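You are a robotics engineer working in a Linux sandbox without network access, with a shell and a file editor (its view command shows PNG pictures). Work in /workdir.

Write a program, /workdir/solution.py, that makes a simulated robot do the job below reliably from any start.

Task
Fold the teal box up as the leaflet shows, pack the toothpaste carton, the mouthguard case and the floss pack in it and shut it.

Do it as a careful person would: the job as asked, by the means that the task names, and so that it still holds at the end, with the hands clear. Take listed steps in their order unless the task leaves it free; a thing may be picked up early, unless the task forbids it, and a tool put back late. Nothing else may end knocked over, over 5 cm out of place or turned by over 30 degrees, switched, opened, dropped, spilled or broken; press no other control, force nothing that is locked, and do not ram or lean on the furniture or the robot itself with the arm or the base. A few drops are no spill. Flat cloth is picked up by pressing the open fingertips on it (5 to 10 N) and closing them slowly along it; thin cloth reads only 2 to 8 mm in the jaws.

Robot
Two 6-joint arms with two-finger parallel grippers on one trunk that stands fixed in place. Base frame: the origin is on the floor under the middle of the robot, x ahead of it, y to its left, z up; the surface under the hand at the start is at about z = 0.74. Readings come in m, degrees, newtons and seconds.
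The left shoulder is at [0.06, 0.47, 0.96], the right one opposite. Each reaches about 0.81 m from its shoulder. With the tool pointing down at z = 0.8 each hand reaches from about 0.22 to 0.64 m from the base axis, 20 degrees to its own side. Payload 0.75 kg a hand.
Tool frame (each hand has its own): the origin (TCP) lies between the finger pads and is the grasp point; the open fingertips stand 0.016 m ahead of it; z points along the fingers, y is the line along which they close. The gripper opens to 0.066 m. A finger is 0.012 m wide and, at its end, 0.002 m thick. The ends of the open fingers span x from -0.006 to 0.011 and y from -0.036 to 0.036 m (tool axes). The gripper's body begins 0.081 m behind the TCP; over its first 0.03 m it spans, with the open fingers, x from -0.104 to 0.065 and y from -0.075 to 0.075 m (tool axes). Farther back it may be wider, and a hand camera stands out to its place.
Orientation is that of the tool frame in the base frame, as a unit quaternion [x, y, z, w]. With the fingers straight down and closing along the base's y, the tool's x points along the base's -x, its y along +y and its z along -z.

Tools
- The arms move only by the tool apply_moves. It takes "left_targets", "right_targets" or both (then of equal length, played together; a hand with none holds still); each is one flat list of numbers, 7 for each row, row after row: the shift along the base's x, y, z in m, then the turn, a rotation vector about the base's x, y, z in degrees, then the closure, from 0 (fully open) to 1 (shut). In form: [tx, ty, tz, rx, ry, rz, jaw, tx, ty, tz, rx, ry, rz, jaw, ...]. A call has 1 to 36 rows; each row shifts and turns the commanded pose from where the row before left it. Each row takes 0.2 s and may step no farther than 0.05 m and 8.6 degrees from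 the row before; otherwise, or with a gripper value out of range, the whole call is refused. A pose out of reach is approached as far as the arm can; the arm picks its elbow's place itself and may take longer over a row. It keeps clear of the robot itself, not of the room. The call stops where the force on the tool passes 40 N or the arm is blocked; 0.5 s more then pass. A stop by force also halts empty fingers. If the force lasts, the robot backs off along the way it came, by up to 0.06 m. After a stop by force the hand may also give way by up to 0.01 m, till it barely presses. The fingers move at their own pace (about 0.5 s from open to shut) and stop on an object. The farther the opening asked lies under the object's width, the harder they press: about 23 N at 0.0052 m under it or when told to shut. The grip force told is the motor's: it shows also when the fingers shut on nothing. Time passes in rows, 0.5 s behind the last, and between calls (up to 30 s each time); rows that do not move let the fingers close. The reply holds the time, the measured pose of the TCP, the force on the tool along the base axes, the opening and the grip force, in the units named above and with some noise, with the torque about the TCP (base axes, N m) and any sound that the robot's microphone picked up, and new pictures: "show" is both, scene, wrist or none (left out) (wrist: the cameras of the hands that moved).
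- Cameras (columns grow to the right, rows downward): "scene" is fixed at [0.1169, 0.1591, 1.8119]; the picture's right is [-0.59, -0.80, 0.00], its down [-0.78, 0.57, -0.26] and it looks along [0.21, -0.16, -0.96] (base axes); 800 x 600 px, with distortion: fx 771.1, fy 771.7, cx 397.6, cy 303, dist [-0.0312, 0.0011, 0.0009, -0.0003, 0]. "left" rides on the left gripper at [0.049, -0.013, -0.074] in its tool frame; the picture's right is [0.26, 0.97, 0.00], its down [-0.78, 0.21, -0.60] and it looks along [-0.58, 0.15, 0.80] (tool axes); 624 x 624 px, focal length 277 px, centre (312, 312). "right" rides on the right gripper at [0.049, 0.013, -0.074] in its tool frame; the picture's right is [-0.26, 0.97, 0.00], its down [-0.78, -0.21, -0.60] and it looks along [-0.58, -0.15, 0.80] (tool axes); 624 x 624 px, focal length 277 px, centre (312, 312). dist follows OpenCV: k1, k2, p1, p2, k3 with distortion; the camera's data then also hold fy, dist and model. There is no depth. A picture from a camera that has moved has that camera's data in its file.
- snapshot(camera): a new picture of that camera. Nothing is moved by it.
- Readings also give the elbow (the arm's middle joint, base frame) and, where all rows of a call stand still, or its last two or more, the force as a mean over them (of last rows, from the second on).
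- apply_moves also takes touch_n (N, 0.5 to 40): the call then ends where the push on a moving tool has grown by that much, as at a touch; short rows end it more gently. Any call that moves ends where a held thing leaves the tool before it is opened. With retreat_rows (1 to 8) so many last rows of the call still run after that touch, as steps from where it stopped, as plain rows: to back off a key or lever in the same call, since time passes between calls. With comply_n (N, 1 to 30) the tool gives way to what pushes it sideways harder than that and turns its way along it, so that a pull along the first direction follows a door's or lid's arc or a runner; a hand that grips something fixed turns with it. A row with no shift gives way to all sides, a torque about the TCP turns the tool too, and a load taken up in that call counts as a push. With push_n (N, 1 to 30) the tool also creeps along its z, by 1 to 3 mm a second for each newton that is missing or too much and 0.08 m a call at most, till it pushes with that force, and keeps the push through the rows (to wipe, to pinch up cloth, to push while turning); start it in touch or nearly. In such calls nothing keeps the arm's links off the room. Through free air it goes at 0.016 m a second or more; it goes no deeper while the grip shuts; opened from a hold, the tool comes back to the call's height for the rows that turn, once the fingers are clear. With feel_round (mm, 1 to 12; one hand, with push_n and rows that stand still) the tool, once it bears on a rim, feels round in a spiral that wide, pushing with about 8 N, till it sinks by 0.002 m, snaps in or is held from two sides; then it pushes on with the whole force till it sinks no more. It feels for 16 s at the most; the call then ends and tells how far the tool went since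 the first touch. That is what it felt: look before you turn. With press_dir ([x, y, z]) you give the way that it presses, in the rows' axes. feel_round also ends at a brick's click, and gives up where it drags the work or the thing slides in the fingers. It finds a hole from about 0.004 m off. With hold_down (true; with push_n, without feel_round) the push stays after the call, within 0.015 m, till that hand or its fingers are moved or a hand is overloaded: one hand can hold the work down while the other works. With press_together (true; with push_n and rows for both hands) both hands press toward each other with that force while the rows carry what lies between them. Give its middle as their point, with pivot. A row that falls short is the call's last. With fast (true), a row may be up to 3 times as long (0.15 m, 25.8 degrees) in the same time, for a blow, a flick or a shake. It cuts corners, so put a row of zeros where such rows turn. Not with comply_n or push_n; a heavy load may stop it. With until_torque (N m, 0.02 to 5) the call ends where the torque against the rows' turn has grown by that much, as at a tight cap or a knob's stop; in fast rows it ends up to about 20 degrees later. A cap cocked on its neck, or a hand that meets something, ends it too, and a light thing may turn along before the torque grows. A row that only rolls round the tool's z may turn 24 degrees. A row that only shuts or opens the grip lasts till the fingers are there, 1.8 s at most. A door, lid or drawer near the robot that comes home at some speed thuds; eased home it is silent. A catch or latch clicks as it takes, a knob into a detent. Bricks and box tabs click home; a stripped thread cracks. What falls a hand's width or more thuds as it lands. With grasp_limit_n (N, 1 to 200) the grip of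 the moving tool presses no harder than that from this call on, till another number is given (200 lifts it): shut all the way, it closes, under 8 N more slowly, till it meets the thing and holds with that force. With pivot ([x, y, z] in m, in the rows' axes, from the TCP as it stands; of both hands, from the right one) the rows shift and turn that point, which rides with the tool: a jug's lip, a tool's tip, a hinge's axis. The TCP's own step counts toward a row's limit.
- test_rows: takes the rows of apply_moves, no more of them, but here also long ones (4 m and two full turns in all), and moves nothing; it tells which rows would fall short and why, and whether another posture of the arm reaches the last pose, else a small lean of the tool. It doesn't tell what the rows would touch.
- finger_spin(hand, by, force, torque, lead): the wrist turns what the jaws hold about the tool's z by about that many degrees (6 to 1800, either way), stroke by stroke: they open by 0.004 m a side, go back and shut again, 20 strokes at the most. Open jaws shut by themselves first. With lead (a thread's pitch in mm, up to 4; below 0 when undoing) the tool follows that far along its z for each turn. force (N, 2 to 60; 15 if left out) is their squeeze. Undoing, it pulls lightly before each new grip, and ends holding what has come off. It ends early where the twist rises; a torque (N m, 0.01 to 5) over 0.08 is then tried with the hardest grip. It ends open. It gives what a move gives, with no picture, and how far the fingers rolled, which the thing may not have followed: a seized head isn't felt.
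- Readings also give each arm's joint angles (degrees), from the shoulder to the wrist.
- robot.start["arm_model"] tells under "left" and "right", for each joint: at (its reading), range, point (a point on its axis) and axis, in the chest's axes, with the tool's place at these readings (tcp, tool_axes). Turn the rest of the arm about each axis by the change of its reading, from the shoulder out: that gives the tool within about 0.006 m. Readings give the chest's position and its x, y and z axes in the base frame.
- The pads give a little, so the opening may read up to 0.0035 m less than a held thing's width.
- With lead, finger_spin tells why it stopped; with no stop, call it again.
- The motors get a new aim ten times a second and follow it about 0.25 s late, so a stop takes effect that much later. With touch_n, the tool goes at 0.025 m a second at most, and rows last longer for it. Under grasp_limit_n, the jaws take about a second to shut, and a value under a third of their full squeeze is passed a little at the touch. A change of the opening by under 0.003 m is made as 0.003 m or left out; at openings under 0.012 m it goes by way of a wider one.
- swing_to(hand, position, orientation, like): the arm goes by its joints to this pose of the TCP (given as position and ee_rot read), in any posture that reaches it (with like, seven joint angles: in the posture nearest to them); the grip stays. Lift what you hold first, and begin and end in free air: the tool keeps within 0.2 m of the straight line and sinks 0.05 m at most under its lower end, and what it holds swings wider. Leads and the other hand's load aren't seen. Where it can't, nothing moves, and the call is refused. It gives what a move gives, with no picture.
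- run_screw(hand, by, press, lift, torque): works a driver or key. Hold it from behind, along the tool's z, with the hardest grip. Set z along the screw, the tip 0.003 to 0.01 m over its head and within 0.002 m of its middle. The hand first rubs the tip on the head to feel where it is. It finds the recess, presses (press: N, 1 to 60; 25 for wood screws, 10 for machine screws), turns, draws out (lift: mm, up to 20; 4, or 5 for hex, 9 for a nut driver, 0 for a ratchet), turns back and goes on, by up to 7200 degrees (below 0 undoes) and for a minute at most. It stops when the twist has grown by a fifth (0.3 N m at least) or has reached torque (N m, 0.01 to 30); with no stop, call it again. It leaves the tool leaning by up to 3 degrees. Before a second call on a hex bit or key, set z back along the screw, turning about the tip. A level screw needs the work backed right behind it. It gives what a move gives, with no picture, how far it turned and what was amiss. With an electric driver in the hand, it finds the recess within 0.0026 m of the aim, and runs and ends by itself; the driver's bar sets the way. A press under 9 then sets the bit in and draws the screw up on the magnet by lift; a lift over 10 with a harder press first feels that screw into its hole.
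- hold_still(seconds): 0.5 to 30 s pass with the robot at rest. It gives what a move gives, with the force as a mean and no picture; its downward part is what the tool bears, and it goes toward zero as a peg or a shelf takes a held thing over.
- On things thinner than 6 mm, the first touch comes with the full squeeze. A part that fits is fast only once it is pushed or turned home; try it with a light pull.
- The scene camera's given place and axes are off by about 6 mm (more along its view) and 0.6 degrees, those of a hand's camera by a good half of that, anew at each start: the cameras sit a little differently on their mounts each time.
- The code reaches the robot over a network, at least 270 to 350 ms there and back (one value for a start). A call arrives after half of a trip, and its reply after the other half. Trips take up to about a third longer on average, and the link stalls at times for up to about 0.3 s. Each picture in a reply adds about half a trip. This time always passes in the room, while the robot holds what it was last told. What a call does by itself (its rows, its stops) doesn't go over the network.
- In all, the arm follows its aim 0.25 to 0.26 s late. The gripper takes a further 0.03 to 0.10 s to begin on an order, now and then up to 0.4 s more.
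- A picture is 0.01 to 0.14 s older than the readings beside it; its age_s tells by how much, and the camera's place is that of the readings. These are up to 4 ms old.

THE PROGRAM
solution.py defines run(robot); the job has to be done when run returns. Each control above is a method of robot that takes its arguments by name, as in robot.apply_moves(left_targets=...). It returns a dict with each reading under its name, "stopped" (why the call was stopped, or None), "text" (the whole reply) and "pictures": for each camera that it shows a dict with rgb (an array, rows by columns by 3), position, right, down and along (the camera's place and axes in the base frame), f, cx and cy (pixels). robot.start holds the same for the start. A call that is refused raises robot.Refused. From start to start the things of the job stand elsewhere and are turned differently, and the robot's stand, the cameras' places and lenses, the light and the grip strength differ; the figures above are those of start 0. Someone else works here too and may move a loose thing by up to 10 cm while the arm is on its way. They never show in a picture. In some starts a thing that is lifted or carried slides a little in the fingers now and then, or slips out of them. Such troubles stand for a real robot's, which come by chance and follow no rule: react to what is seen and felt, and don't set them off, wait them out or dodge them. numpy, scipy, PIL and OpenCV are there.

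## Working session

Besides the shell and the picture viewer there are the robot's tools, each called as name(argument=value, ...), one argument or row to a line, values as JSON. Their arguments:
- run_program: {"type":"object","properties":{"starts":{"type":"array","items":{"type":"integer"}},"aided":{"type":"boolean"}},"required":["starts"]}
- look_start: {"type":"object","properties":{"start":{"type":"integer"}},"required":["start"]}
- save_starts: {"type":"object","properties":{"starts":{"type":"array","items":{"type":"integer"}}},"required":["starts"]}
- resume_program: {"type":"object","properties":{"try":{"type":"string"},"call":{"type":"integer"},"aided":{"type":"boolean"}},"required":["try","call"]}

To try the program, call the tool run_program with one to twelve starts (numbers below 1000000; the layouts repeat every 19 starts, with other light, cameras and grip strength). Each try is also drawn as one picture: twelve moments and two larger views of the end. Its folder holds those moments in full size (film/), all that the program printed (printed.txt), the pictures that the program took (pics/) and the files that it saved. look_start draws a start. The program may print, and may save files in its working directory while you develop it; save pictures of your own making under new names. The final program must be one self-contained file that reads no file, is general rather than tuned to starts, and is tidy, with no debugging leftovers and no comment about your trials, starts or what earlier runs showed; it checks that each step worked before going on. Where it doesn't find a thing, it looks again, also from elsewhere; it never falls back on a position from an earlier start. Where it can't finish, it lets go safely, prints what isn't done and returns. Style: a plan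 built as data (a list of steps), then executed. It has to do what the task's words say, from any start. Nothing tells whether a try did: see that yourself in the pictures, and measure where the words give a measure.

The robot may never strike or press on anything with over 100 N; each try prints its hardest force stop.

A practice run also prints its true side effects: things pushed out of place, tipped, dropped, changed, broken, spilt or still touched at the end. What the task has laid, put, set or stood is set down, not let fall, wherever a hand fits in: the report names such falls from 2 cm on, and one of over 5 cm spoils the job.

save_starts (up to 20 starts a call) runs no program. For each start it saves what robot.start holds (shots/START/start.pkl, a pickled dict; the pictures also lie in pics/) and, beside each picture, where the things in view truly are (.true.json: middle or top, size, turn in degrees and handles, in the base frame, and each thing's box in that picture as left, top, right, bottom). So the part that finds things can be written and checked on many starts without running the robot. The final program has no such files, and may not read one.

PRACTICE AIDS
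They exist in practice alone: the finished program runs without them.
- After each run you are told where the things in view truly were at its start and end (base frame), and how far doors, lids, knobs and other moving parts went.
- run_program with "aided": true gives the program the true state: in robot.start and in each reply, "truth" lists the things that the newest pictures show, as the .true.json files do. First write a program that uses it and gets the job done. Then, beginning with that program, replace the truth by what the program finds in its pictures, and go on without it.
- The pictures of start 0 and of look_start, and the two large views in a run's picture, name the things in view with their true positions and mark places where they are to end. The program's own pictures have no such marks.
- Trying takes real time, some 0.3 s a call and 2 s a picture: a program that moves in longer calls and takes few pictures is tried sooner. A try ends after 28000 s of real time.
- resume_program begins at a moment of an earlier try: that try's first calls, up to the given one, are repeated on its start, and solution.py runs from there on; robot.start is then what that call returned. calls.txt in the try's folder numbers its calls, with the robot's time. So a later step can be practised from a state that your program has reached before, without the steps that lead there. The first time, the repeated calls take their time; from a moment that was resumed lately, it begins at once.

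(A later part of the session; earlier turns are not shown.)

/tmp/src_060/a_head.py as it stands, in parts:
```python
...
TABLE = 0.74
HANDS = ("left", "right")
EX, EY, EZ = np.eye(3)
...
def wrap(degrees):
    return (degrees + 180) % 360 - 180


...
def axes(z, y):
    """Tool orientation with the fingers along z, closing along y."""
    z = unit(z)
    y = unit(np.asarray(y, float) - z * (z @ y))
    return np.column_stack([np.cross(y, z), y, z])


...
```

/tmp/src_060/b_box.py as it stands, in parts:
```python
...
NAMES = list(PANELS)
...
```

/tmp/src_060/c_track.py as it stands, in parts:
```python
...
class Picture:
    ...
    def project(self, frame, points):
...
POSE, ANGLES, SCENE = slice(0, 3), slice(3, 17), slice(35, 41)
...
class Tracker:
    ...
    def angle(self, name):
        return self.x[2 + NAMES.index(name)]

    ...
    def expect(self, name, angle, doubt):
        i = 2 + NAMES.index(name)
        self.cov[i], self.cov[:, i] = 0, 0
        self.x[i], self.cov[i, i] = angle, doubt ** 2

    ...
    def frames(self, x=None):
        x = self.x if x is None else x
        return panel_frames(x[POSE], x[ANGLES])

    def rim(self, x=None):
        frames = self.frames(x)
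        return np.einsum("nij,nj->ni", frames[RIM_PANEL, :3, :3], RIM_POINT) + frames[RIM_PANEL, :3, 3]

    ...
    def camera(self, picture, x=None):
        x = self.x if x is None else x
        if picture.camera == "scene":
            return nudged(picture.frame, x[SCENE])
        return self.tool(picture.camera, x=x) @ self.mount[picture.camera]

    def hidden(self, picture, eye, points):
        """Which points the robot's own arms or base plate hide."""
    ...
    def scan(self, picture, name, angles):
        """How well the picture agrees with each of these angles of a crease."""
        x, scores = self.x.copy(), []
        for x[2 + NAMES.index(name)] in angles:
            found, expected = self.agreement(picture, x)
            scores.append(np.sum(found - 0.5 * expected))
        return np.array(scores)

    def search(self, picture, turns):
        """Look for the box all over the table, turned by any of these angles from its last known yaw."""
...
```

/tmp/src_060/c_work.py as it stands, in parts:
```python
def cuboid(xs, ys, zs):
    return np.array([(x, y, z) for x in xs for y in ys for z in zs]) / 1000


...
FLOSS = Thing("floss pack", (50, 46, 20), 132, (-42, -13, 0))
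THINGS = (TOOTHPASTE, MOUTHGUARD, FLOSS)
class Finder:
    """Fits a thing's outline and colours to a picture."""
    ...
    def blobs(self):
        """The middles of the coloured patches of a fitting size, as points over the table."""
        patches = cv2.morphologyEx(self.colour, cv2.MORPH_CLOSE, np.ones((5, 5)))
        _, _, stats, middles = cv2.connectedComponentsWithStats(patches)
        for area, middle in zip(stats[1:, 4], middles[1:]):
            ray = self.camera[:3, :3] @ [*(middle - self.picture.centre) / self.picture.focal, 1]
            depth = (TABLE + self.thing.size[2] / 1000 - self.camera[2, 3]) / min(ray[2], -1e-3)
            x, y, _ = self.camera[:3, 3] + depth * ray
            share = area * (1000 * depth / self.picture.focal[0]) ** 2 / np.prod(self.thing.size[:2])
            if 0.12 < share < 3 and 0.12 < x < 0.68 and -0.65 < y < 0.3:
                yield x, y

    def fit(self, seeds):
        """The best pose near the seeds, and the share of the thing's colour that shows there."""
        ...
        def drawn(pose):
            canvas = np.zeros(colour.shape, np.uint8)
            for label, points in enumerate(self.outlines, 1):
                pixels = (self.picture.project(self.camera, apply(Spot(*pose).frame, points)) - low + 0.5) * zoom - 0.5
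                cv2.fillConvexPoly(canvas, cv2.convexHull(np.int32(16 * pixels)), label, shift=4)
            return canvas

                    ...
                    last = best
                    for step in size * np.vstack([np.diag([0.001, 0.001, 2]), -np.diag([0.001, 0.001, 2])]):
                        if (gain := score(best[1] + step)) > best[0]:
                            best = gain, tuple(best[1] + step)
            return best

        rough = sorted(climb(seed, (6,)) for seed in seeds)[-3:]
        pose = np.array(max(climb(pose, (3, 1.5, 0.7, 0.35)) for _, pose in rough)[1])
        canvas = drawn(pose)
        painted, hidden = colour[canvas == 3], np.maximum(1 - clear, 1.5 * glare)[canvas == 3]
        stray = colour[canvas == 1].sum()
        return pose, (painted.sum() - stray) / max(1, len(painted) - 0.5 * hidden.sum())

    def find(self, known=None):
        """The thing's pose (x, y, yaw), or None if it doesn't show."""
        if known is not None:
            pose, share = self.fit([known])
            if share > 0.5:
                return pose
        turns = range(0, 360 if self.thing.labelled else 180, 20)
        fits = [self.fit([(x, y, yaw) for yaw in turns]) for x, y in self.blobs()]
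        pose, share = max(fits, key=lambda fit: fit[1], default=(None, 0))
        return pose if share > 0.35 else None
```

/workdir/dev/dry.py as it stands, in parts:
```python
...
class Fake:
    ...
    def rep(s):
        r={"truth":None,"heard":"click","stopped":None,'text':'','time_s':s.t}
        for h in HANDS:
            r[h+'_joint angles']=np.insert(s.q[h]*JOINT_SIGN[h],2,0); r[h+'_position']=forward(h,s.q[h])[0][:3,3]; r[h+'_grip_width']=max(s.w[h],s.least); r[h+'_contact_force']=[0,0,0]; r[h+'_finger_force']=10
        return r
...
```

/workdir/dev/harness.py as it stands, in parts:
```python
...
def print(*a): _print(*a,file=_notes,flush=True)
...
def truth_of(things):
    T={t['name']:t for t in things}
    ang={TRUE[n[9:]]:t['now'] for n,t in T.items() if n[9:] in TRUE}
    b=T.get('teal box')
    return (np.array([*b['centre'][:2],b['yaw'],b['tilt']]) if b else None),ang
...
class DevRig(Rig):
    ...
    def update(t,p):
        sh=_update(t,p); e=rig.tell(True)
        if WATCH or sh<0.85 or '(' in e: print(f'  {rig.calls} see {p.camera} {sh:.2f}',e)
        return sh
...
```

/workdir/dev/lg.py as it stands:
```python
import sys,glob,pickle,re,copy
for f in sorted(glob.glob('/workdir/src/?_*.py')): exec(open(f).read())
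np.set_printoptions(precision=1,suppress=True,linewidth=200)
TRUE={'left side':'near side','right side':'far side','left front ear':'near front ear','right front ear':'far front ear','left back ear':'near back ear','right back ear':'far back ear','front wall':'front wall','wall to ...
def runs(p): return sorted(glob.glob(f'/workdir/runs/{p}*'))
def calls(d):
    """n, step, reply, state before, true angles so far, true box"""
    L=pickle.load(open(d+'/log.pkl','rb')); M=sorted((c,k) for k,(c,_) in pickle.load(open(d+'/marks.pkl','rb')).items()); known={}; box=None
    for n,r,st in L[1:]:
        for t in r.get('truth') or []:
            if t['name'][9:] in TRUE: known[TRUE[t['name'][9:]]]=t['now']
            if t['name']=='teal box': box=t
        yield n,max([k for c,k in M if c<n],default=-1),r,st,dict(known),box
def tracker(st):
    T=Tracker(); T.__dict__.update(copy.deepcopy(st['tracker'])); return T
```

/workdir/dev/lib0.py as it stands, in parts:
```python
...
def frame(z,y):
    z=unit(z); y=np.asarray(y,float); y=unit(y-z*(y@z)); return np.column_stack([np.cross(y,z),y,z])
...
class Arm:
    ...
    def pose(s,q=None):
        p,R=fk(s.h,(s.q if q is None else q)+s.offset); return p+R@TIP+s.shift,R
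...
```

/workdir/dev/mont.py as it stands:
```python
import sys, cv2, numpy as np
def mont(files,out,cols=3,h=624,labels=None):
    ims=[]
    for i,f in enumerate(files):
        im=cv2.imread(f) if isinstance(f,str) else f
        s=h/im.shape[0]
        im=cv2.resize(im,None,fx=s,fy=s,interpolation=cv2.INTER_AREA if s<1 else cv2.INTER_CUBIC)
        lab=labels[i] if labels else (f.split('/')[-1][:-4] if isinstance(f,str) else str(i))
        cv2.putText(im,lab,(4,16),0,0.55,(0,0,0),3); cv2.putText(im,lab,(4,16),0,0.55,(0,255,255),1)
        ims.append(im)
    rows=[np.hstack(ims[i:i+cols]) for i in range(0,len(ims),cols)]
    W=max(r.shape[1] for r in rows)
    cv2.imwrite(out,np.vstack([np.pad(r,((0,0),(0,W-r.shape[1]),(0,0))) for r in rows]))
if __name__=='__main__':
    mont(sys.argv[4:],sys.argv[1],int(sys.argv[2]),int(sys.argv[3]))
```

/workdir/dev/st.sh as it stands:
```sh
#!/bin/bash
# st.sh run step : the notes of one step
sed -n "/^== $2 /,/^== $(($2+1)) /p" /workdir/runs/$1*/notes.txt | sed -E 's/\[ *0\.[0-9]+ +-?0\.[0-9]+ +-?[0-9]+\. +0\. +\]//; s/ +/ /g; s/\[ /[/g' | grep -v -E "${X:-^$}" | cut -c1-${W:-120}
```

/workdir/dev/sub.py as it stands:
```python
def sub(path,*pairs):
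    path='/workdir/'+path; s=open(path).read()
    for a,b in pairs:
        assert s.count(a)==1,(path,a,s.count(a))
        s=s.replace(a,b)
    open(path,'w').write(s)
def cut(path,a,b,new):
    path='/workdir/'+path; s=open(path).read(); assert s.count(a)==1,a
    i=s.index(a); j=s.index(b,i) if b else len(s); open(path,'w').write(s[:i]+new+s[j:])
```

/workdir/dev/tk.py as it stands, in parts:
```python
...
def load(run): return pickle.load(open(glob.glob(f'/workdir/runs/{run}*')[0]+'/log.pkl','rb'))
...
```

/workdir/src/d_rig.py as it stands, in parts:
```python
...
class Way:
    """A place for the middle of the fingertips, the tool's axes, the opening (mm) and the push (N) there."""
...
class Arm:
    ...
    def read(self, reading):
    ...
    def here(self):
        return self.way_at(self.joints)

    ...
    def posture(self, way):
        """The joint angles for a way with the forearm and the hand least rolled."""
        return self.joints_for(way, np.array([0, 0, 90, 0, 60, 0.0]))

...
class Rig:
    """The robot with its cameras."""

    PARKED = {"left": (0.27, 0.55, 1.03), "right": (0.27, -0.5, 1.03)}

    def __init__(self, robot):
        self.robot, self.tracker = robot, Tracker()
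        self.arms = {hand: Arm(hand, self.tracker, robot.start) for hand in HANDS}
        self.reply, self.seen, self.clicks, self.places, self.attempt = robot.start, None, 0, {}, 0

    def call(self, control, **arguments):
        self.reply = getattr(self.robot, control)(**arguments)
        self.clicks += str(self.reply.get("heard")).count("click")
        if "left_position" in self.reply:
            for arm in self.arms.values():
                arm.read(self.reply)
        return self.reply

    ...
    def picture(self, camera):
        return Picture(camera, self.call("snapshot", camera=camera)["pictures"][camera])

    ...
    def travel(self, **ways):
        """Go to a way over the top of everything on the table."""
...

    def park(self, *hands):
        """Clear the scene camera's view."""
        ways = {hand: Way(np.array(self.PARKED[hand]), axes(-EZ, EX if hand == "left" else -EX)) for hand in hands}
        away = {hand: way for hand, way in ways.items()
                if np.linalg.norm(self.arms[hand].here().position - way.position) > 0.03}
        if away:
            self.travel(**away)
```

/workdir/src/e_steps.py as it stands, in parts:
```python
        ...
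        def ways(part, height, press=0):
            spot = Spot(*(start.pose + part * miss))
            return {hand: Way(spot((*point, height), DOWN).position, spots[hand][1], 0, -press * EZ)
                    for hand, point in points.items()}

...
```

```bash
cd /workdir && cat dev/pic.py && cat > /tmp/q2.py <<'E'
exec(open('/workdir/dev/lg.py').read())
for n,s,r,st,k,bx in calls(runs('060_start131')[0]):
    if n in (42,54,65):
        cam=r['args'][1]['camera']; P=Picture(cam,r['pictures'][cam]); T=tracker(st)
        F=Finder(P,T.camera(P),FLOSS)
        print(n,cam,'known',st['rest']['places'].get(FLOSS.name))
        for x,y in F.blobs():
            p,sh=F.fit([(x,y,yaw) for yaw in range(0,360,20)]); print('  ',round(x,3),round(y,3),p.round(3).tolist(),round(sh,2))
        if n==42:
            print([(t['name'],t['centre'],t.get('size')) for t in r['truth'] if not t['name'].startswith('teal')])
            im=P.rgb.copy(); cv2.imwrite('v/a.png',cv2.resize(im[0:330,380:800,::-1],None,fx=1.6,fy=1.6))
    if n>65: break
E
python3 /tmp/q2.py; grep -n floss runs/060_start131/notes.txt | head -3 | cut -c1-120; grep -i -A3 "side eff" runs/060_start131/*.txt | head
```

```text
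"""pic.py cols height  run:call:cam[:l,t,r,b] ...  (cam l/r/s; run may be left out to repeat)"""
import sys,glob,pickle,cv2,numpy as np
sys.path.insert(0,'/workdir/dev')
from mont import mont
import os
if os.path.exists('/workdir/v/a.png'): os.remove('/workdir/v/a.png')
logs={};ims=[];labs=[];run=None;crop={}
for a in sys.argv[3:]:
    p=a.split(':'); run=p[0] or run; cam={'l':'left','r':'right','s':'scene'}[p[2]]
    if run not in logs: logs[run]=pickle.load(open(sorted(glob.glob(f'/workdir/runs/{run}*'))[0]+'/log.pkl','rb'))
    if len(p)>3: crop[cam]=[int(v) for v in p[3].split(',')]
    for n in p[1].split(','):
        r=[e for e in logs[run] if str(e[0])==n][0][1]; im=r['pictures'][cam]['rgb'][...,::-1]
        if cam in crop: c=crop[cam]; im=im[c[1]:c[3],c[0]:c[2]]
        ims.append(im.copy()); labs.append(f'{run} {n}')
mont(ims,'/workdir/v/a.png',int(sys.argv[1]),int(sys.argv[2]),labs)
42 scene known [ 0.7 -0.3 92.7]
   0.666 -0.349 [0.689, -0.349, 91.0] 0.93
   0.422 -0.173 [0.421, -0.184, 327.0] 0.78
[('toothpaste carton', [0.418, -0.441, 0.753], [0.118, 0.034, 0.027]), ('mouthguard case', [0.296, -0.331, 0.752], [0.07, 0.056, 0.025]), ('floss pack', [0.417, -0.183, 0.75], [0.05, 0.046, 0.02])]
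54 right known [ 0.7 -0.3 90.4]
65 scene known [ 0.7 -0.4 82.8]
   0.422 -0.173 [0.421, -0.184, 326.3] 0.78
5:  6 scene floss [ 0.694 -0.344 92.7  ] d [ 277. -161.] 126
28:== 3 clear the floss pack away call 40 t=None
29:  42 scene floss [ 0.689 -0.35  88.3  ] d [ 272. -167.] 121
```

View /workdir/v/a.png

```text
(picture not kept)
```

```bash
cd /workdir && cat > /tmp/q2.py <<'E'
import glob,json,numpy as np
P=[];O=[]
for f in sorted(glob.glob('/workdir/shots/*/pics/*scene*.true.json')):
    T=json.load(open(f)); T=T if isinstance(T,list) else T.get('things',T)
    for t in T:
        c=t.get('centre') or t.get('top')
        if t['name'] in('toothpaste carton','mouthguard case','floss pack'): P.append(c[:2])
        elif not t['name'].startswith('teal'): O.append((t['name'],c))
P=np.array(P); print(len(P),P.min(0),P.max(0)); print(O[:6])
E
python3 /tmp/q2.py; cat dev/it4.py; python3 - <<'E'
import sys
sys.argv=['x']
exec(open('/workdir/dev/lg.py').read())
# where things were moved to in earlier runs
mx=0
for d in runs('060')+runs('052')+runs('054'):
    for n,s,r,st,k,b in calls(d):
        for t in r.get('truth') or []:
            if t['name'] in('toothpaste carton','mouthguard case','floss pack'): mx=max(mx,t['centre'][0])
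print(mx)
E
```

```text
57 [ 0.227 -0.31 ] [0.632 0.067]
[('leaflet', [0.726, 0.071, 0.873]), ('new sieve', [0.35, -0.65, 0.766])]
"""it4.py run: refit every sighting of a run, print shares"""
import sys,glob,pickle,re
for f in sorted(glob.glob('/workdir/src/?_*.py')): exec(open(f).read())
np.set_printoptions(precision=3,suppress=True)
for d in sorted(glob.glob(f'/workdir/runs/{sys.argv[1]}*')):
    L={n:(r,st) for n,r,st in pickle.load(open(d+'/log.pkl','rb'))}; out=[]
    for n,cam,w in re.findall(r'(\d+) (right|scene) (tooth|mouth|floss)',open(d+'/notes.txt').read()):
        r,st=L[int(n)]; T=Tracker(); T.__dict__.update(L.get(int(n)+1,(0,st))[1]['tracker']); th=[t for t in THINGS if t.name.startswith(w)][0]
        p=Picture(cam,r['pictures'][cam]); k=st['rest']['places'].get(th.name); t=[t for t in r['truth'] if t['name']==th.name]
        if k is None or not t: continue
        pose,sh=Finder(p,T.camera(p),th).fit([k]); m=1 if th.labelled else 2
        out.append(f"{w[0]}{sh*100:.0f}/{wrap(m*(pose[2]-t[0]['yaw']))/m:.0f}")
    print(d[-7:],*out)
0.633
```

```bash
cd /workdir && cat > /tmp/e2.py <<'E'
exec(open('/workdir/dev/sub.py').read())
sub('src/c_work.py',('''        canvas = drawn(pose)
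        painted,''','''        middle = self.picture.project(self.camera, np.array([*pose[:2], TABLE + 0.02]))
        if pose[0] > 0.655 or np.any(np.abs(middle - self.picture.centre) > self.picture.centre - 15):
            return pose, 0
        canvas = drawn(pose)
        painted,'''),("0.12 < x < 0.68 and","0.12 < x < 0.66 and"))
E
python3 /tmp/e2.py; cat > /tmp/q2.py <<'E'
exec(open('/workdir/dev/lg.py').read())
import json
for d in runs('060'):
    out=[]; seen=set()
    for n,s,r,st,k,bx in calls(d):
        if r['args'][1].get('camera')=='scene' and s in (1,):
            P=Picture('scene',r['pictures']['scene']); T=tracker(st)
            for th in THINGS:
                p=Finder(P,T.camera(P),th).find(); t=[t for t in r['truth'] if t['name']==th.name]
                out.append(None if p is None or not t else round(float(np.linalg.norm(p[:2]-t[0]['centre'][:2])*1000)))
            break
    print(d[-3:],out,end='; ')
E
python3 /tmp/q2.py; X='see|press|crept' W=130 dev/st.sh 060_start122 5 | tail -22
```

```text
114 [10, 18, 17]; 115 [22, 25, 24]; 116 [6, 7, 8]; 117 [11, 9, 10]; 118 [2, 2, 3]; 119 [22, 19, 20]; 120 [4, 4, 5]; 121 [11, 11, 13]; 122 [21, 15, 13]; 123 [7, 6, 6]; 124 [6, 5, 5]; 131 [11, 10, 9];  330 sweep 65/0 45/3 27/3 9/2 4/10 7/1 6/0 ns=128
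 346 sweep 65/0 45/0 30/0 17/0 5/3 ns=133
 350 measured near side 60.0 ns=77
 350 TROUBLE the near side does not stand up ['fold_up'] 
 360 measured near side 66.0 
 377 sweep 65/0 44/0 29/0 17/0 9/8 ns=141 nfe=-9 nbe=-9
 381 measured near side 62.0 ns=82 nfe=-0 nbe=-0
 381 TROUBLE the near side does not stand up ['fold_up'] 
 391 measured near side 49.0 
 401 w 42.6 P14/8 2:39/0 
 405 rest 10 
 411 w 41.8 P14/8 2:40/0 
 415 rest 10 
 421 w 39.8 P14/8 2:40/0 
 425 rest 10 
 431 w 39.8 P14/8 2:40/0 
 435 rest 10 
 449 sweep 65/0 44/1 25/0 17/11 17/10 18/10 7/3 ns=135
 465 sweep 65/0 44/0 30/0 18/4 9/8 ns=144 nfe=-16 nbe=-16
 469 measured near side 63.0 ns=85 nfe=-2 nbe=-2
 469 TROUBLE the near side does not stand up ['fold_up'] 
FAILED
```

```bash
cd /workdir && cat dev/dry.py | head -90
```

```text
"""kinematic dry run: perfect robot, no pictures; reports limits and clearances"""
import sys,glob,itertools
for f in sorted(glob.glob('/workdir/src/?_*.py')): exec(open(f).read())
np.set_printoptions(precision=3, suppress=True, linewidth=200)
BOXES=[(-35,35,-75,75,-111,-78),(-30,30,-38,38,-150,-111),(-125,-30,-25,25,-150,-85),(30,67,-28,28,-105,-72),(-35,35,-35,35,-235,-150)]
def cloud():
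    P=[]
    for b in BOXES:
        g=np.array(list(itertools.product(*[np.linspace(b[2*i],b[2*i+1],max(2,int((b[2*i+1]-b[2*i])/12)+1)) for i in range(3)])))
        P.append(g[np.any([(g[:,i]==b[2*i])|(g[:,i]==b[2*i+1]) for i in range(3)],0)])
    return np.vstack(P)/1000
BODY=cloud()
from scipy.spatial import cKDTree
class Fake:
    class Refused(Exception): pass
    def __init__(s):
        s.q={'left':np.array([-51.8,16.3,78.8,0,85.5,-51.8]),'right':np.array([29,16.6,81.3,0,82.8,28.9])}; s.w={h:0.066 for h in HANDS}; s.t=0; s.worst={}; s.start=s.rep(); s.tag=''
    def rep(s):
        r={"truth":None,"heard":"click","stopped":None,'text':'','time_s':s.t}
        for h in HANDS:
            r[h+'_joint angles']=np.insert(s.q[h]*JOINT_SIGN[h],2,0); r[h+'_position']=forward(h,s.q[h])[0][:3,3]; r[h+'_grip_width']=max(s.w[h],s.least); r[h+'_contact_force']=[0,0,0]; r[h+'_finger_force']=10
        return r
    def note(s,k,v,lim):
        if v<lim and v<s.worst.get(k,(1e9,))[0]: s.worst[k]=(round(float(v),1),s.n)
    n=0; hold=None; lid=None; least=0.003
    def apply_moves(s,left_targets=None,right_targets=None,**kw):
        T={h:np.reshape(v,(-1,7)) for h,v in zip(HANDS,(left_targets,right_targets)) if v is not None}; s.n+=1
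        for i in range(len(next(iter(T.values())))):
            s.t+=0.2
            for h in T:
                f=nudged(forward(h,s.q[h])[0],T[h][i,:6]); q=inverse(h,f,s.q[h]); s.note(h[0]+' jump',-np.abs(q-s.q[h]).max(),-20); s.q[h]=q; pinch=kw.get('grasp_limit_n') in (8,12) and T[h][i,6]<1; s.w[h]=s.w[h] if pinch or (s.hold==T[h][i,6]) else 0.066*(1-T[h][i,6]); s.hold=T[h][i,6] if pinch or s.hold==T[h][i,6] else None
                for j in range(6): s.note(f'{h[0]} q{j+1}',min(q[j]-JOINT_LOW[j],JOINT_HIGH[j]-q[j]),4)
                s.note(h[0]+' sing',abs(q[4]),12)
            P={h:apply(forward(h,s.q[h])[0],BODY) for h in HANDS}
            s.note('hands',cKDTree(P['left']).query(P['right'])[0].min()*1000,40)
            A={h:np.linspace(*forward(h,s.q[h])[2][[2,3]],12) for h in HANDS}
            s.note('forearm',min(cKDTree(P[a]).query(A[b])[0].min() for a,b in (HANDS,HANDS[::-1]))*1000-40,40)
            x=s.rig.tracker.x.copy()
            if s.lid is not None: x[[12,13,16]]=s.lid
            F=s.rig.tracker.frames(x); last=i==len(next(iter(T.values())))-1
            for h in T:
                p=P[h]; s.note(h[0]+' table',(p[:,2].min()-TABLE)*1000,15)
                s.note(h[0]+' plate',np.maximum(p[:,0]-0.18,p[:,2]-0.833).min()*1000,15)
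                s.note(h[0]+' leaflet',((0.51-p[:,0])*cos(31)+(p[:,2]-TABLE)*sin(31)).min()*1000,15)
                for k in range(1,15):
                    if (F[k][2,2]<0.95 or F[k][2,3]>TABLE+0.01) and (k<10 or last or s.lid is None):
                        l=(p-F[k][:3,3])@F[k][:3,:3]; s.note(f'{h[0]} {NAMES[k]}',(l@PLANES[k,:,:3].T-PLANES[k,:,3]).max(1).min()*1000,10)
        s.t+=0.85
        if kw.get('grasp_limit_n')==14 and right_targets and right_targets[-1]==1: s.w['right']=0.009
        return s.rep()
    def hold_still(s,seconds): s.t+=seconds; return s.rep()
STIFFNESS=STIFFNESS*1e6; DEAD_BAND=DEAD_BAND*0; SAG=SAG*0
def look(rig,cam):
    for n in NAMES[1:]: rig.tracker.expect(n,rig.tracker.angle(n),1)
    return 1
Rig.look=look; Rig.picture=lambda *a: None
def find_box(rig,*a,**k): rig.park(*HANDS); look(rig,0)
def note(*a): pass
Rig.bear=lambda *a: None
def truth_of(a): return None,{}
def measure(rig,name,*a):
    rig.park(*HANDS); rig.tracker.expect(name,90,1); return 40 if name=='back wall' else 120
Rig.press=lambda s,**w: s.move(step=4,pressing=True,**{h:[v] for h,v in w.items()})
_on_lid=on_lid
def on_lid(rig,name,point,back,lid,flap=55):
    fake.lid=(back,lid,flap); return _on_lid(rig,name,point,back,lid,flap)
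def note_thing(*a): pass
START={'toothpaste carton':(0.43,-0.11,1),'mouthguard case':(0.39,-0.28,-67),'floss pack':(0.48,-0.01,-10)}
def sight(rig,camera,thing):
    rig.places.setdefault(thing.name,np.array(START[thing.name],float)); fake.least=thing.size[1]/1000; return True
_hold=hold_down
def hold_down(*a,**k):
    fake.least=0.009 if a[2]==(0,42) else 0.003; return _hold(*a,**k)
fake=Fake(); rig=Rig(fake); fake.rig=rig; rig.tracker.x[POSE]=0.35,0.2,-20
def go(steps,quiet=0):
    for i,(_,place,f,*a) in enumerate(steps):
        fake.worst={}; fake.n=0; fake.lid=None; fake.least=0.003
        if place: slide_box(rig,place)
        if f is get_ready: rig.park(*HANDS)
        else:
            try: f(rig,*a)
            except AttributeError as e: print(e)
        if i>=quiet: print(i,f.__name__,getattr(a[0],'name','') if a else '',f't={fake.t:.0f}',fake.worst)
if __name__=='__main__': go(PLAN,int(sys.argv[1]) if len(sys.argv)>1 else 0)
```

```bash
cd /workdir && cat > /tmp/q2.py <<'E'
exec(open('/workdir/dev/lg.py').read())
sys.path.insert(0,'/workdir/dev'); from mont import mont
L=list(calls(runs('060_start122')[0])); ims=[]
for i,(n,s,r,st,k,bx) in enumerate(L):
    if n in (350,381,469):
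        P=Picture('scene',r['pictures']['scene']); T=tracker(st); sh=T.update(P)
        A=np.arange(40,111,5.); print(n,round(sh,2),k['near side'],k['near front ear'],'d',(T.x[:3]-[*bx['centre'][:2],bx['yaw']])*[1000,1000,1],[round(T.angle(x)) for x in NAMES[1:8]]); print('  ',T.scan(P,'near side',A))
        T.expect('near side',k['near side'],1); px=P.project(T.camera(P),T.rim()); c=P.project(T.camera(P),T.frames()[0][:3,3]).astype(int)
        im=cv2.resize(P.rgb[c[1]-90:c[1]+130,c[0]-120:c[0]+140,::-1],None,fx=2.2,fy=2.2)
        for p in px[::3]: cv2.circle(im,tuple(((p-c+[120,90]+0.5)*2.2).astype(int).tolist()),0,(0,0,255),1)
        ims.append(im)
mont(ims[:2],'v/a.png',2,480,['350','381'])
E
python3 /tmp/q2.py
```

```text
350 0.97 77.0 0.1 d [-0.2  1.1  0.2] [75, 83, -5, 0, -5, -1, 0]
   [66.5 66.5 66.5 66.5 66.5 66.5 66.5 66.5 66.5 66.5 66.5 66.5 66.5 66.5 66.5]
381 0.98 81.9 -0.3 d [-0.   1.3  0.5] [75, 83, -5, 0, -5, -1, 0]
   [76.5 79.  79.  79.5 79.5 79.5 79.5 79.5 79.  79.  78.5 78.5 78.5 78.5 79. ]
469 0.99 84.8 -2.1 d [-0.6  1.3 -0.2] [75, 84, -5, -1, -5, -1, 0]
   [75. 75. 75. 75. 75. 75. 75. 75. 75. 75. 75. 75. 75. 75. 75.]
```

View /workdir/v/a.png

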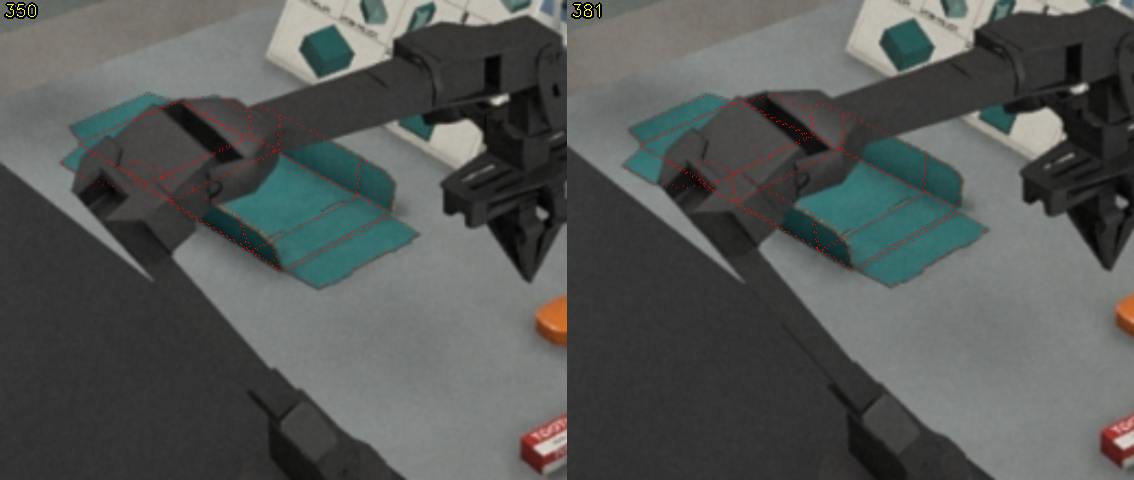

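```bash
cd /workdir && cat > /tmp/q2.py <<'E'
import glob,pickle,numpy as np,json
np.set_printoptions(precision=2,suppress=True)
seen={}
for f in sorted(glob.glob('/workdir/shots/*/start.pkl')):
    p=pickle.load(open(f,'rb'))['pictures']['scene']; seen[int(f.split('/')[-2])]=(p['position'],p['along'],p['f'])
for d in sorted(glob.glob('/workdir/runs/060*')+glob.glob('/workdir/runs/052*')):
    p=pickle.load(open(d+'/log.pkl','rb'))[0][1]['pictures']['scene']; seen[int(d.split('start')[1])]=(p['position'],p['along'],p['f'])
for k in sorted(seen): print(k,np.array(seen[k][0]),np.array(seen[k][1]),round(seen[k][2]))
E
python3 /tmp/q2.py; python3 dev/pic.py 1 600 060_start122:350:s
```

```text
0 [0.12 0.16 1.81] [ 0.21 -0.16 -0.96] 771
1 [-0.1   0.15  2.03] [ 0.37 -0.05 -0.93] 782
2 [ 0.07 -0.14  1.74] [ 0.39  0.2  -0.9 ] 782
3 [-0.09  0.06  2.04] [ 0.35  0.1  -0.93] 782
4 [ 0.08 -0.37  1.62] [ 0.32  0.48 -0.82] 661
5 [0.01 0.08 1.77] [ 0.32 -0.08 -0.95] 778
6 [-0.06  0.39  2.13] [ 0.32 -0.17 -0.93] 782
7 [0.22 0.82 1.48] [ 0.21 -0.67 -0.71] 604
8 [ 0.05 -0.25  1.91] [ 0.38  0.04 -0.92] 572
9 [0.08 0.05 1.7 ] [ 0.26  0.17 -0.95] 546
10 [0.24 0.82 1.38] [ 0.12 -0.74 -0.66] 612
11 [ 0.07 -0.01  2.15] [ 0.22  0.05 -0.97] 782
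12 [0.04 0.03 1.74] [ 0.32  0.06 -0.95] 684
13 [ 0.14 -0.01  1.81] [ 0.23  0.11 -0.97] 609
14 [-0.01 -0.18  2.07] [ 0.3   0.18 -0.94] 782
15 [-0.01  0.07  2.08] [ 0.27  0.01 -0.96] 782
16 [ 0.01 -0.07  2.09] [ 0.31  0.14 -0.94] 782
17 [ 0.1  -0.02  1.78] [ 0.18 -0.02 -0.98] 713
18 [0.2  0.07 1.77] [ 0.17  0.01 -0.99] 774
95 [0.06 0.16 1.8 ] [ 0.27 -0.14 -0.95] 782
99 [0.07 0.03 1.76] [ 0.34  0.06 -0.94] 782
100 [-0.05 -0.26  2.08] [ 0.33  0.21 -0.92] 782
102 [0.14 0.28 1.76] [ 0.21 -0.11 -0.97] 605
104 [0.22 0.04 1.73] [ 0.12  0.15 -0.98] 534
108 [ 0.19 -0.09  1.8 ] [ 0.13  0.18 -0.97] 536
110 [0.23 0.04 1.77] [ 0.08  0.02 -1.  ] 544
112 [ 0.08 -0.04  1.74] [ 0.2   0.03 -0.98] 599
114 [-0.17 -0.12  2.08] [ 0.35  0.12 -0.93] 782
115 [0.16 0.27 1.73] [ 0.21 -0.21 -0.96] 715
116 [0.18 0.22 1.79] [ 0.24 -0.16 -0.96] 621
117 [0.16 0.11 1.76] [ 0.19  0.06 -0.98] 571
118 [-0.07 -0.05  2.07] [ 0.37  0.1  -0.92] 782
119 [0.09 0.16 1.79] [ 0.23 -0.13 -0.96] 755
120 [0.15 0.21 1.82] [ 0.16 -0.01 -0.99] 643
121 [0.14 0.28 1.76] [ 0.21 -0.11 -0.97] 604
122 [-0.58 -1.32  1.85] [ 0.56  0.65 -0.52] 782
123 [0.16 0.   1.71] [ 0.19  0.2  -0.96] 536
124 [ 0.09 -0.06  1.7 ] [ 0.25  0.23 -0.94] 592
131 [0.1  0.   1.76] [ 0.19 -0.05 -0.98] 762
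```

View /workdir/v/a.png

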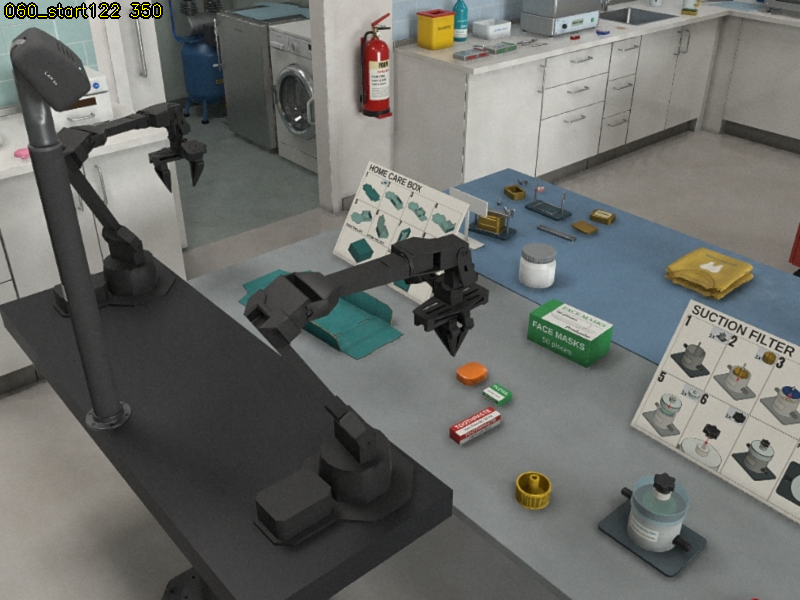

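save_starts(
  starts=[200,201,202,203,204,205,206,207,208,209,210,211,212,213,214,215,216,217,218,219],
)

```text
shots/200: start.pkl, pics/000_scene.true.json, pics/000_right.true.json, pics/000_left.true.json
shots/201: start.pkl, pics/000_scene.true.json, pics/000_right.true.json, pics/000_left.true.json
shots/202: start.pkl, pics/000_scene.true.json, pics/000_right.true.json, pics/000_left.true.json
shots/203: start.pkl, pics/000_scene.true.json, pics/000_right.true.json, pics/000_left.true.json
shots/204: start.pkl, pics/000_scene.true.json, pics/000_right.true.json, pics/000_left.true.json
shots/205: start.pkl, pics/000_scene.true.json, pics/000_right.true.json, pics/000_left.true.json
shots/206: start.pkl, pics/000_scene.true.json, pics/000_right.true.json, pics/000_left.true.json
shots/207: start.pkl, pics/000_scene.true.json, pics/000_right.true.json, pics/000_left.true.json
shots/208: start.pkl, pics/000_scene.true.json, pics/000_right.true.json, pics/000_left.true.json
shots/209: start.pkl, pics/000_scene.true.json, pics/000_right.true.json, pics/000_left.true.json
shots/210: start.pkl, pics/000_scene.true.json, pics/000_right.true.json, pics/000_left.true.json
shots/211: start.pkl, pics/000_scene.true.json, pics/000_right.true.json, pics/000_left.true.json
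shots/212: start.pkl, pics/000_scene.true.json, pics/000_right.true.json, pics/000_left.true.json
shots/213: start.pkl, pics/000_scene.true.json, pics/000_right.true.json, pics/000_left.true.json
shots/214: start.pkl, pics/000_scene.true.json, pics/000_right.true.json, pics/000_left.true.json
shots/215: start.pkl, pics/000_scene.true.json, pics/000_right.true.json, pics/000_left.true.json
shots/216: start.pkl, pics/000_scene.true.json, pics/000_right.true.json, pics/000_left.true.json
shots/217: start.pkl, pics/000_scene.true.json, pics/000_right.true.json, pics/000_left.true.json
shots/218: start.pkl, pics/000_scene.true.json, pics/000_right.true.json, pics/000_left.true.json
shots/219: start.pkl, pics/000_scene.true.json, pics/000_right.true.json, pics/000_left.true.json
```

save_starts(
  starts=[220,221,222,223,224,225,226,227,228,229,230,231,232,233,234,235,236,237,238,239],
)

```text
shots/220: start.pkl, pics/000_scene.true.json, pics/000_right.true.json, pics/000_left.true.json
shots/221: start.pkl, pics/000_scene.true.json, pics/000_right.true.json, pics/000_left.true.json
shots/222: start.pkl, pics/000_scene.true.json, pics/000_right.true.json, pics/000_left.true.json
shots/223: start.pkl, pics/000_scene.true.json, pics/000_right.true.json, pics/000_left.true.json
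shots/224: start.pkl, pics/000_scene.true.json, pics/000_right.true.json, pics/000_left.true.json
shots/225: start.pkl, pics/000_scene.true.json, pics/000_right.true.json, pics/000_left.true.json
shots/226: start.pkl, pics/000_scene.true.json, pics/000_right.true.json, pics/000_left.true.json
shots/227: start.pkl, pics/000_scene.true.json, pics/000_right.true.json, pics/000_left.true.json
shots/228: start.pkl, pics/000_scene.true.json, pics/000_right.true.json, pics/000_left.true.json
shots/229: start.pkl, pics/000_scene.true.json, pics/000_right.true.json, pics/000_left.true.json
shots/230: start.pkl, pics/000_scene.true.json, pics/000_right.true.json, pics/000_left.true.json
shots/231: start.pkl, pics/000_scene.true.json, pics/000_right.true.json, pics/000_left.true.json
shots/232: start.pkl, pics/000_scene.true.json, pics/000_right.true.json, pics/000_left.true.json
shots/233: start.pkl, pics/000_scene.true.json, pics/000_right.true.json, pics/000_left.true.json
shots/234: start.pkl, pics/000_scene.true.json, pics/000_right.true.json, pics/000_left.true.json
shots/235: start.pkl, pics/000_scene.true.json, pics/000_right.true.json, pics/000_left.true.json
shots/236: start.pkl, pics/000_scene.true.json, pics/000_right.true.json, pics/000_left.true.json
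shots/237: start.pkl, pics/000_scene.true.json, pics/000_right.true.json, pics/000_left.true.json
shots/238: start.pkl, pics/000_scene.true.json, pics/000_right.true.json, pics/000_left.true.json
shots/239: start.pkl, pics/000_scene.true.json, pics/000_right.true.json, pics/000_left.true.json
```

```bash
cd /workdir && cat > /tmp/cams.py <<'E'
exec(open('/workdir/dev/lg.py').read())
np.set_printoptions(precision=2,suppress=True,linewidth=200)
ST={int(f.split('/')[-2]):pickle.load(open(f,'rb')) for f in glob.glob('/workdir/shots/*/start.pkl')}
ST[122]=pickle.load(open(runs('060_start122')[0]+'/log.pkl','rb'))[0][1]
class R:
    def __init__(s,st): s.start=st
E
cat > /tmp/q2.py <<'E'
exec(open('/tmp/cams.py').read())
sys.path.insert(0,'/workdir/dev'); from mont import mont
ims=[];labs=[]
BOX=cuboid(range(220,521,25),range(-180,421,25),(760,)); IT=cuboid(range(240,601,25),range(-530,-200,25),(760,))
for k in sorted(ST):
    st=ST[k]; rig=Rig(R(st)); P=Picture('scene',st['pictures']['scene']); T=rig.tracker
    for h in HANDS: T.joints[h]=rig.arms[h].posture(Way(np.array(rig.PARKED[h]), axes(-EZ, EX if h == "left" else -EX)))
    eye=P.frame[:3,3]; hb,hi=T.hidden(P,eye,BOX).mean(),T.hidden(P,eye,IT).mean()
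    out=lambda X: (np.abs(P.project(P.frame,X)-P.centre)>P.centre).any(1).mean()
    if hb>0.1 or out(BOX)>0.1 or P.frame[2,2]>-0.85:
        print(k,eye,round(P.focal[0]),'hidden',round(hb,2),round(hi,2),'out',round(out(BOX),2),round(out(IT),2))
        if k>=200 and P.frame[2,2]>-0.85: ims.append(P.rgb[...,::-1].copy()); labs.append(str(k))
mont(ims[:6],'v/a.png',3,280,labs[:6])
E
python3 /tmp/q2.py
```

```text
4 [ 0.08 -0.37  1.62] 661 hidden 0.0 0.3 out 0.0 0.39
7 [0.22 0.82 1.48] 604 hidden 0.88 0.4 out 0.0 0.0
10 [0.24 0.82 1.38] 612 hidden 0.8 0.98 out 0.0 0.0
122 [-0.58 -1.32  1.85] 782 hidden 0.69 0.11 out 0.0 0.0
200 [0.32 1.17 1.47] 782 hidden 0.23 0.38 out 0.0 0.0
210 [0.04 1.04 1.62] 782 hidden 0.64 0.66 out 0.0 0.0
216 [0.29 0.82 1.49] 605 hidden 0.56 0.09 out 0.0 0.0
232 [0.17 0.74 1.52] 656 hidden 0.82 0.0 out 0.0 0.0
235 [0.19 0.88 1.4 ] 638 hidden 0.7 1.0 out 0.0 0.0
```

View /workdir/v/a.png

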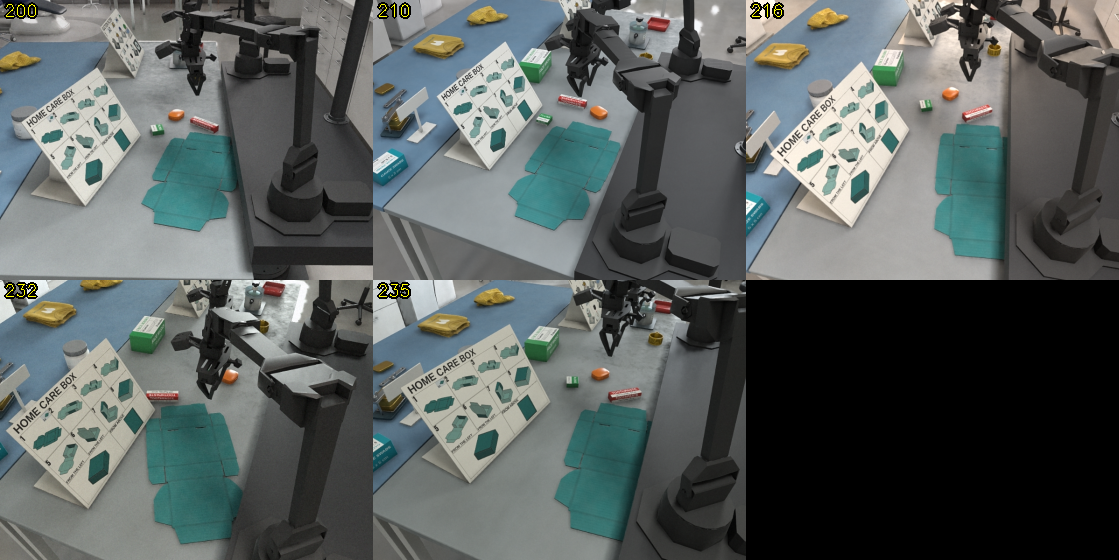

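```bash
cd /workdir && cat > /tmp/e2.py <<'E'
exec(open('/workdir/dev/sub.py').read())
R='src/d_rig.py'
sub(R,('''    PARKED = {"left": (0.27, 0.55, 1.03), "right": (0.27, -0.5, 1.03)}
''','''    BERTHS = {"left": [(0.27, 0.55), (0.12, 0.2), (0.4, 0.7)], "right": [(0.27, -0.5), (0.12, -0.2), (0.4, -0.8)]}
'''),('''        self.reply, self.seen,''','''        self.parked = self.choose_berths(Picture("scene", robot.start["pictures"]["scene"]))
        self.reply, self.seen,'''),
('''    def call(self, control''','''    def choose_berths(self, picture):
        """The ways at which the arms hide least of the table from the scene camera."""
        box, things = (cuboid(range(220, 521, 20), range(*ys, 20), (760,)) for ys in ((-180, 420), (-520, -200)))

        def hidden(ways):
            self.tracker.joints = {hand: self.arms[hand].posture(way) for hand, way in ways.items()}
            shares = [self.tracker.hidden(picture, picture.frame[:3, 3], area).mean() for area in (box, things)]
            return round(10 * shares[0] + 2 * shares[1])

        left, right = ([Way(np.array([x, y, TABLE + 0.29]), axes(-EZ, np.sign(y) * EX)) for x, y in self.BERTHS[hand]]
                       for hand in HANDS)
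        best = min(({"left": one, "right": other} for one in left for other in right), key=hidden)
        self.tracker.joints = {hand: arm.joints for hand, arm in self.arms.items()}
        return best

    def call(self, control'''))
cut(R,'    def park(self','','''    def park(self, *hands):
        """Clear the scene camera's view."""
        away = {hand: self.parked[hand] for hand in hands
                if np.linalg.norm(self.arms[hand].here().position - self.parked[hand].position) > 0.03}
        if away:
            self.travel(**away)
''')
E
python3 /tmp/e2.py; cat > /tmp/q2.py <<'E'
exec(open('/tmp/cams.py').read())
import json,collections,time
BOX=cuboid(range(220,521,25),range(-180,421,25),(760,)); IT=cuboid(range(240,601,25),range(-530,-200,25),(760,))
for k in sorted(ST):
    st=ST[k]; rig=Rig(R(st)); P=Picture('scene',st['pictures']['scene']); T=rig.tracker; j=dict(T.joints)
    for h in HANDS: T.joints[h]=rig.arms[h].posture(rig.parked[h])
    eye=P.frame[:3,3]; hb,hi=T.hidden(P,eye,BOX).mean(),T.hidden(P,eye,IT).mean(); T.joints=j
    msg=''
    if hb>0.05 or hi>0.2 or rig.parked['left'].position[0]!=0.27 or rig.parked['right'].position[0]!=0.27: msg+=f" {eye} {rig.parked['left'].position[:2]} {rig.parked['right'].position[:2]} hidden {hb:.2f} {hi:.2f}"
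    if k>=200:
        tr=json.load(open(f'shots/{k}/pics/000_scene.true.json')); tr=tr if isinstance(tr,list) else tr['things']; tr={t['name']:t for t in tr}
        T.x[POSE]=0.35,0.15,0; T.search(P,range(-180,180,3)); sh=T.update(P); b=tr['teal box']; d=(T.x[:3]-[*b['centre'][:2],b['yaw']])*[1000,1000,1]
        if sh<0.8 or np.abs(d*[1,1,8]).max()>30: msg+=f' BOX {sh:.2f} {d}'
        for th in THINGS:
            p=Finder(P,T.camera(P),th).find(); t=tr.get(th.name)
            if p is None or t is None: msg+=f' {th.name[:5]} {p} {t and t["centre"]}'; continue
            m=1 if th.labelled else 2; e=(p[:2]-t['centre'][:2])*1000-d[:2]; a=wrap(m*(p[2]-t['yaw']))/m
            if np.abs(e).max()>12 or abs(a)>12: msg+=f' {th.name[:5]} {e.round()} {a:.0f}'
    if msg: print(k,msg)
E
python3 /tmp/q2.py
```

```text
4  [ 0.08 -0.37  1.62] [0.27 0.55] [ 0.4 -0.8] hidden 0.00 0.00
7  [0.22 0.82 1.48] [0.12 0.2 ] [ 0.27 -0.5 ] hidden 0.00 0.00
10  [0.24 0.82 1.38] [0.12 0.2 ] [ 0.27 -0.5 ] hidden 0.00 0.00
122  [-0.58 -1.32  1.85] [0.27 0.55] [ 0.4 -0.8] hidden 0.27 0.32
200  [0.32 1.17 1.47] [0.12 0.2 ] [ 0.27 -0.5 ] hidden 0.00 0.00
203  tooth None [0.364, -0.02, 0.753] floss None [0.503, -0.118, 0.75]
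204  mouth [4. 2.] -85
205  floss None [0.491, -0.19, 0.75]
206  mouth None [0.384, -0.248, 0.752]
208  tooth None [0.373, -0.138, 0.753] mouth None [0.444, -0.232, 0.752] floss None [0.516, -0.096, 0.75]
209  mouth [ 6. 10.] 56
210  [0.04 1.04 1.62] [0.12 0.2 ] [ 0.27 -0.5 ] hidden 0.00 0.17
213  floss None [0.441, -0.207, 0.75]
216  [0.29 0.82 1.49] [0.12 0.2 ] [ 0.27 -0.5 ] hidden 0.00 0.00
218  mouth [-3. -2.] 49
220  mouth [5. 1.] 21
222  floss None [0.503, -0.118, 0.75]
224  floss None [0.491, -0.19, 0.75]
227  mouth None [0.444, -0.232, 0.752]
228  mouth [-7.  6.] -85
230  floss None [0.527, -0.234, 0.75]
232  [0.17 0.74 1.52] [0.12 0.2 ] [ 0.27 -0.5 ] hidden 0.00 0.02 floss None [0.441, -0.207, 0.75]
235  [0.19 0.88 1.4 ] [0.12 0.2 ] [ 0.27 -0.5 ] hidden 0.00 0.00
237  tooth None [0.321, -0.029, 0.753] mouth [ 8. -4.] 37 floss None [0.466, 0.067, 0.75]
```

```bash
cd /workdir && cat > /tmp/e2.py <<'E'
exec(open('/workdir/dev/sub.py').read())
sub('src/d_rig.py',("(0.4, 0.7)]","(0.2, 0.92)]"),("(0.4, -0.8)]","(0.2, -0.92)]"))
sub('src/c_work.py',("pose, share = self.fit([known])","pose, share = self.fit([known + EZ * yaw for yaw in ((0,) if self.thing.labelled else (0, 45, -45, 90))])"))
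sub('dev/dry.py',("s.start=s.rep(); s.tag=''","s.start=s.rep(); s.tag=''; import pickle,os; s.start['pictures']=pickle.load(open(f'/workdir/shots/{os.environ.get(\"S\",0)}/start.pkl','rb'))['pictures']"))
E
python3 /tmp/e2.py; sed -i 's/if k>=200:/if 0:/' /tmp/q2.py; python3 /tmp/q2.py | grep -E '^(4|122|7) '; for s in 0 7 4; do echo S=$s; S=$s python3 dev/dry.py 2>&1 | cut -c1-230 > /tmp/dry$s.txt; done; cat /tmp/dry0.txt; for s in 7 4; do diff <(sed -E 's/t=[0-9]+//; s/, [0-9]+\)/)/g' /tmp/dry0.txt) <(sed -E 's/t=[0-9]+//; s/, [0-9]+\)/)/g' /tmp/dry$s.txt) | grep '^>' | cut -c1-200; done
```

```text
4  [ 0.08 -0.37  1.62] [0.27 0.55] [ 0.2  -0.92] hidden 0.00 0.00
7  [0.22 0.82 1.48] [0.12 0.2 ] [ 0.27 -0.5 ] hidden 0.00 0.00
122  [-0.58 -1.32  1.85] [0.27 0.55] [ 0.2  -0.92] hidden 0.27 0.47
S=0
S=7
S=4
0 get_ready  t=4 {}
1 set_aside toothpaste carton t=26 {'r leaflet': (-29.9, 10)}
2 set_aside mouthguard case t=52 {}
3 set_aside floss pack t=80 {'r leaflet': (11.3, 6)}
4 fold_up far side t=187 {}
5 fold_up near side t=294 {'l far side': (4.0, 59), 'l far back ear': (7.7, 60)}
6 fold_ears  t=373 {'hands': (37.3, 22)}
7 fold_ears  t=451 {}
8 lift_inner_wall  t=506 {}
9 lock_front_wall  t=566 {'hands': (20.2, 23), 'r inner wall': (8.3, 19), 'forearm': (19.3, 24)}
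10 fold_up flap t=656 {}
11 fold_up far wing t=748 {}
12 fold_up near wing t=856 {'l far wing': (3.8, 59)}
13 raise_back_wall  t=908 {'hands': (27.5, 17), 'forearm': (36.1, 17), 'l flap': (6.5, 17)}
14 pack toothpaste carton t=932 {'r leaflet': (-29.4, 6)}
15 pack mouthguard case t=959 {}
16 pack floss pack t=986 {}
17 push_box  t=1002 {'r front wall': (1.3, 3), 'r wall top': (-0.2, 3), 'r inner wall': (1.7, 3)}
'NoneType' object has no attribute 'camera'
18 shut_lid  t=1059 {'hands': (28.6, 23)}
```

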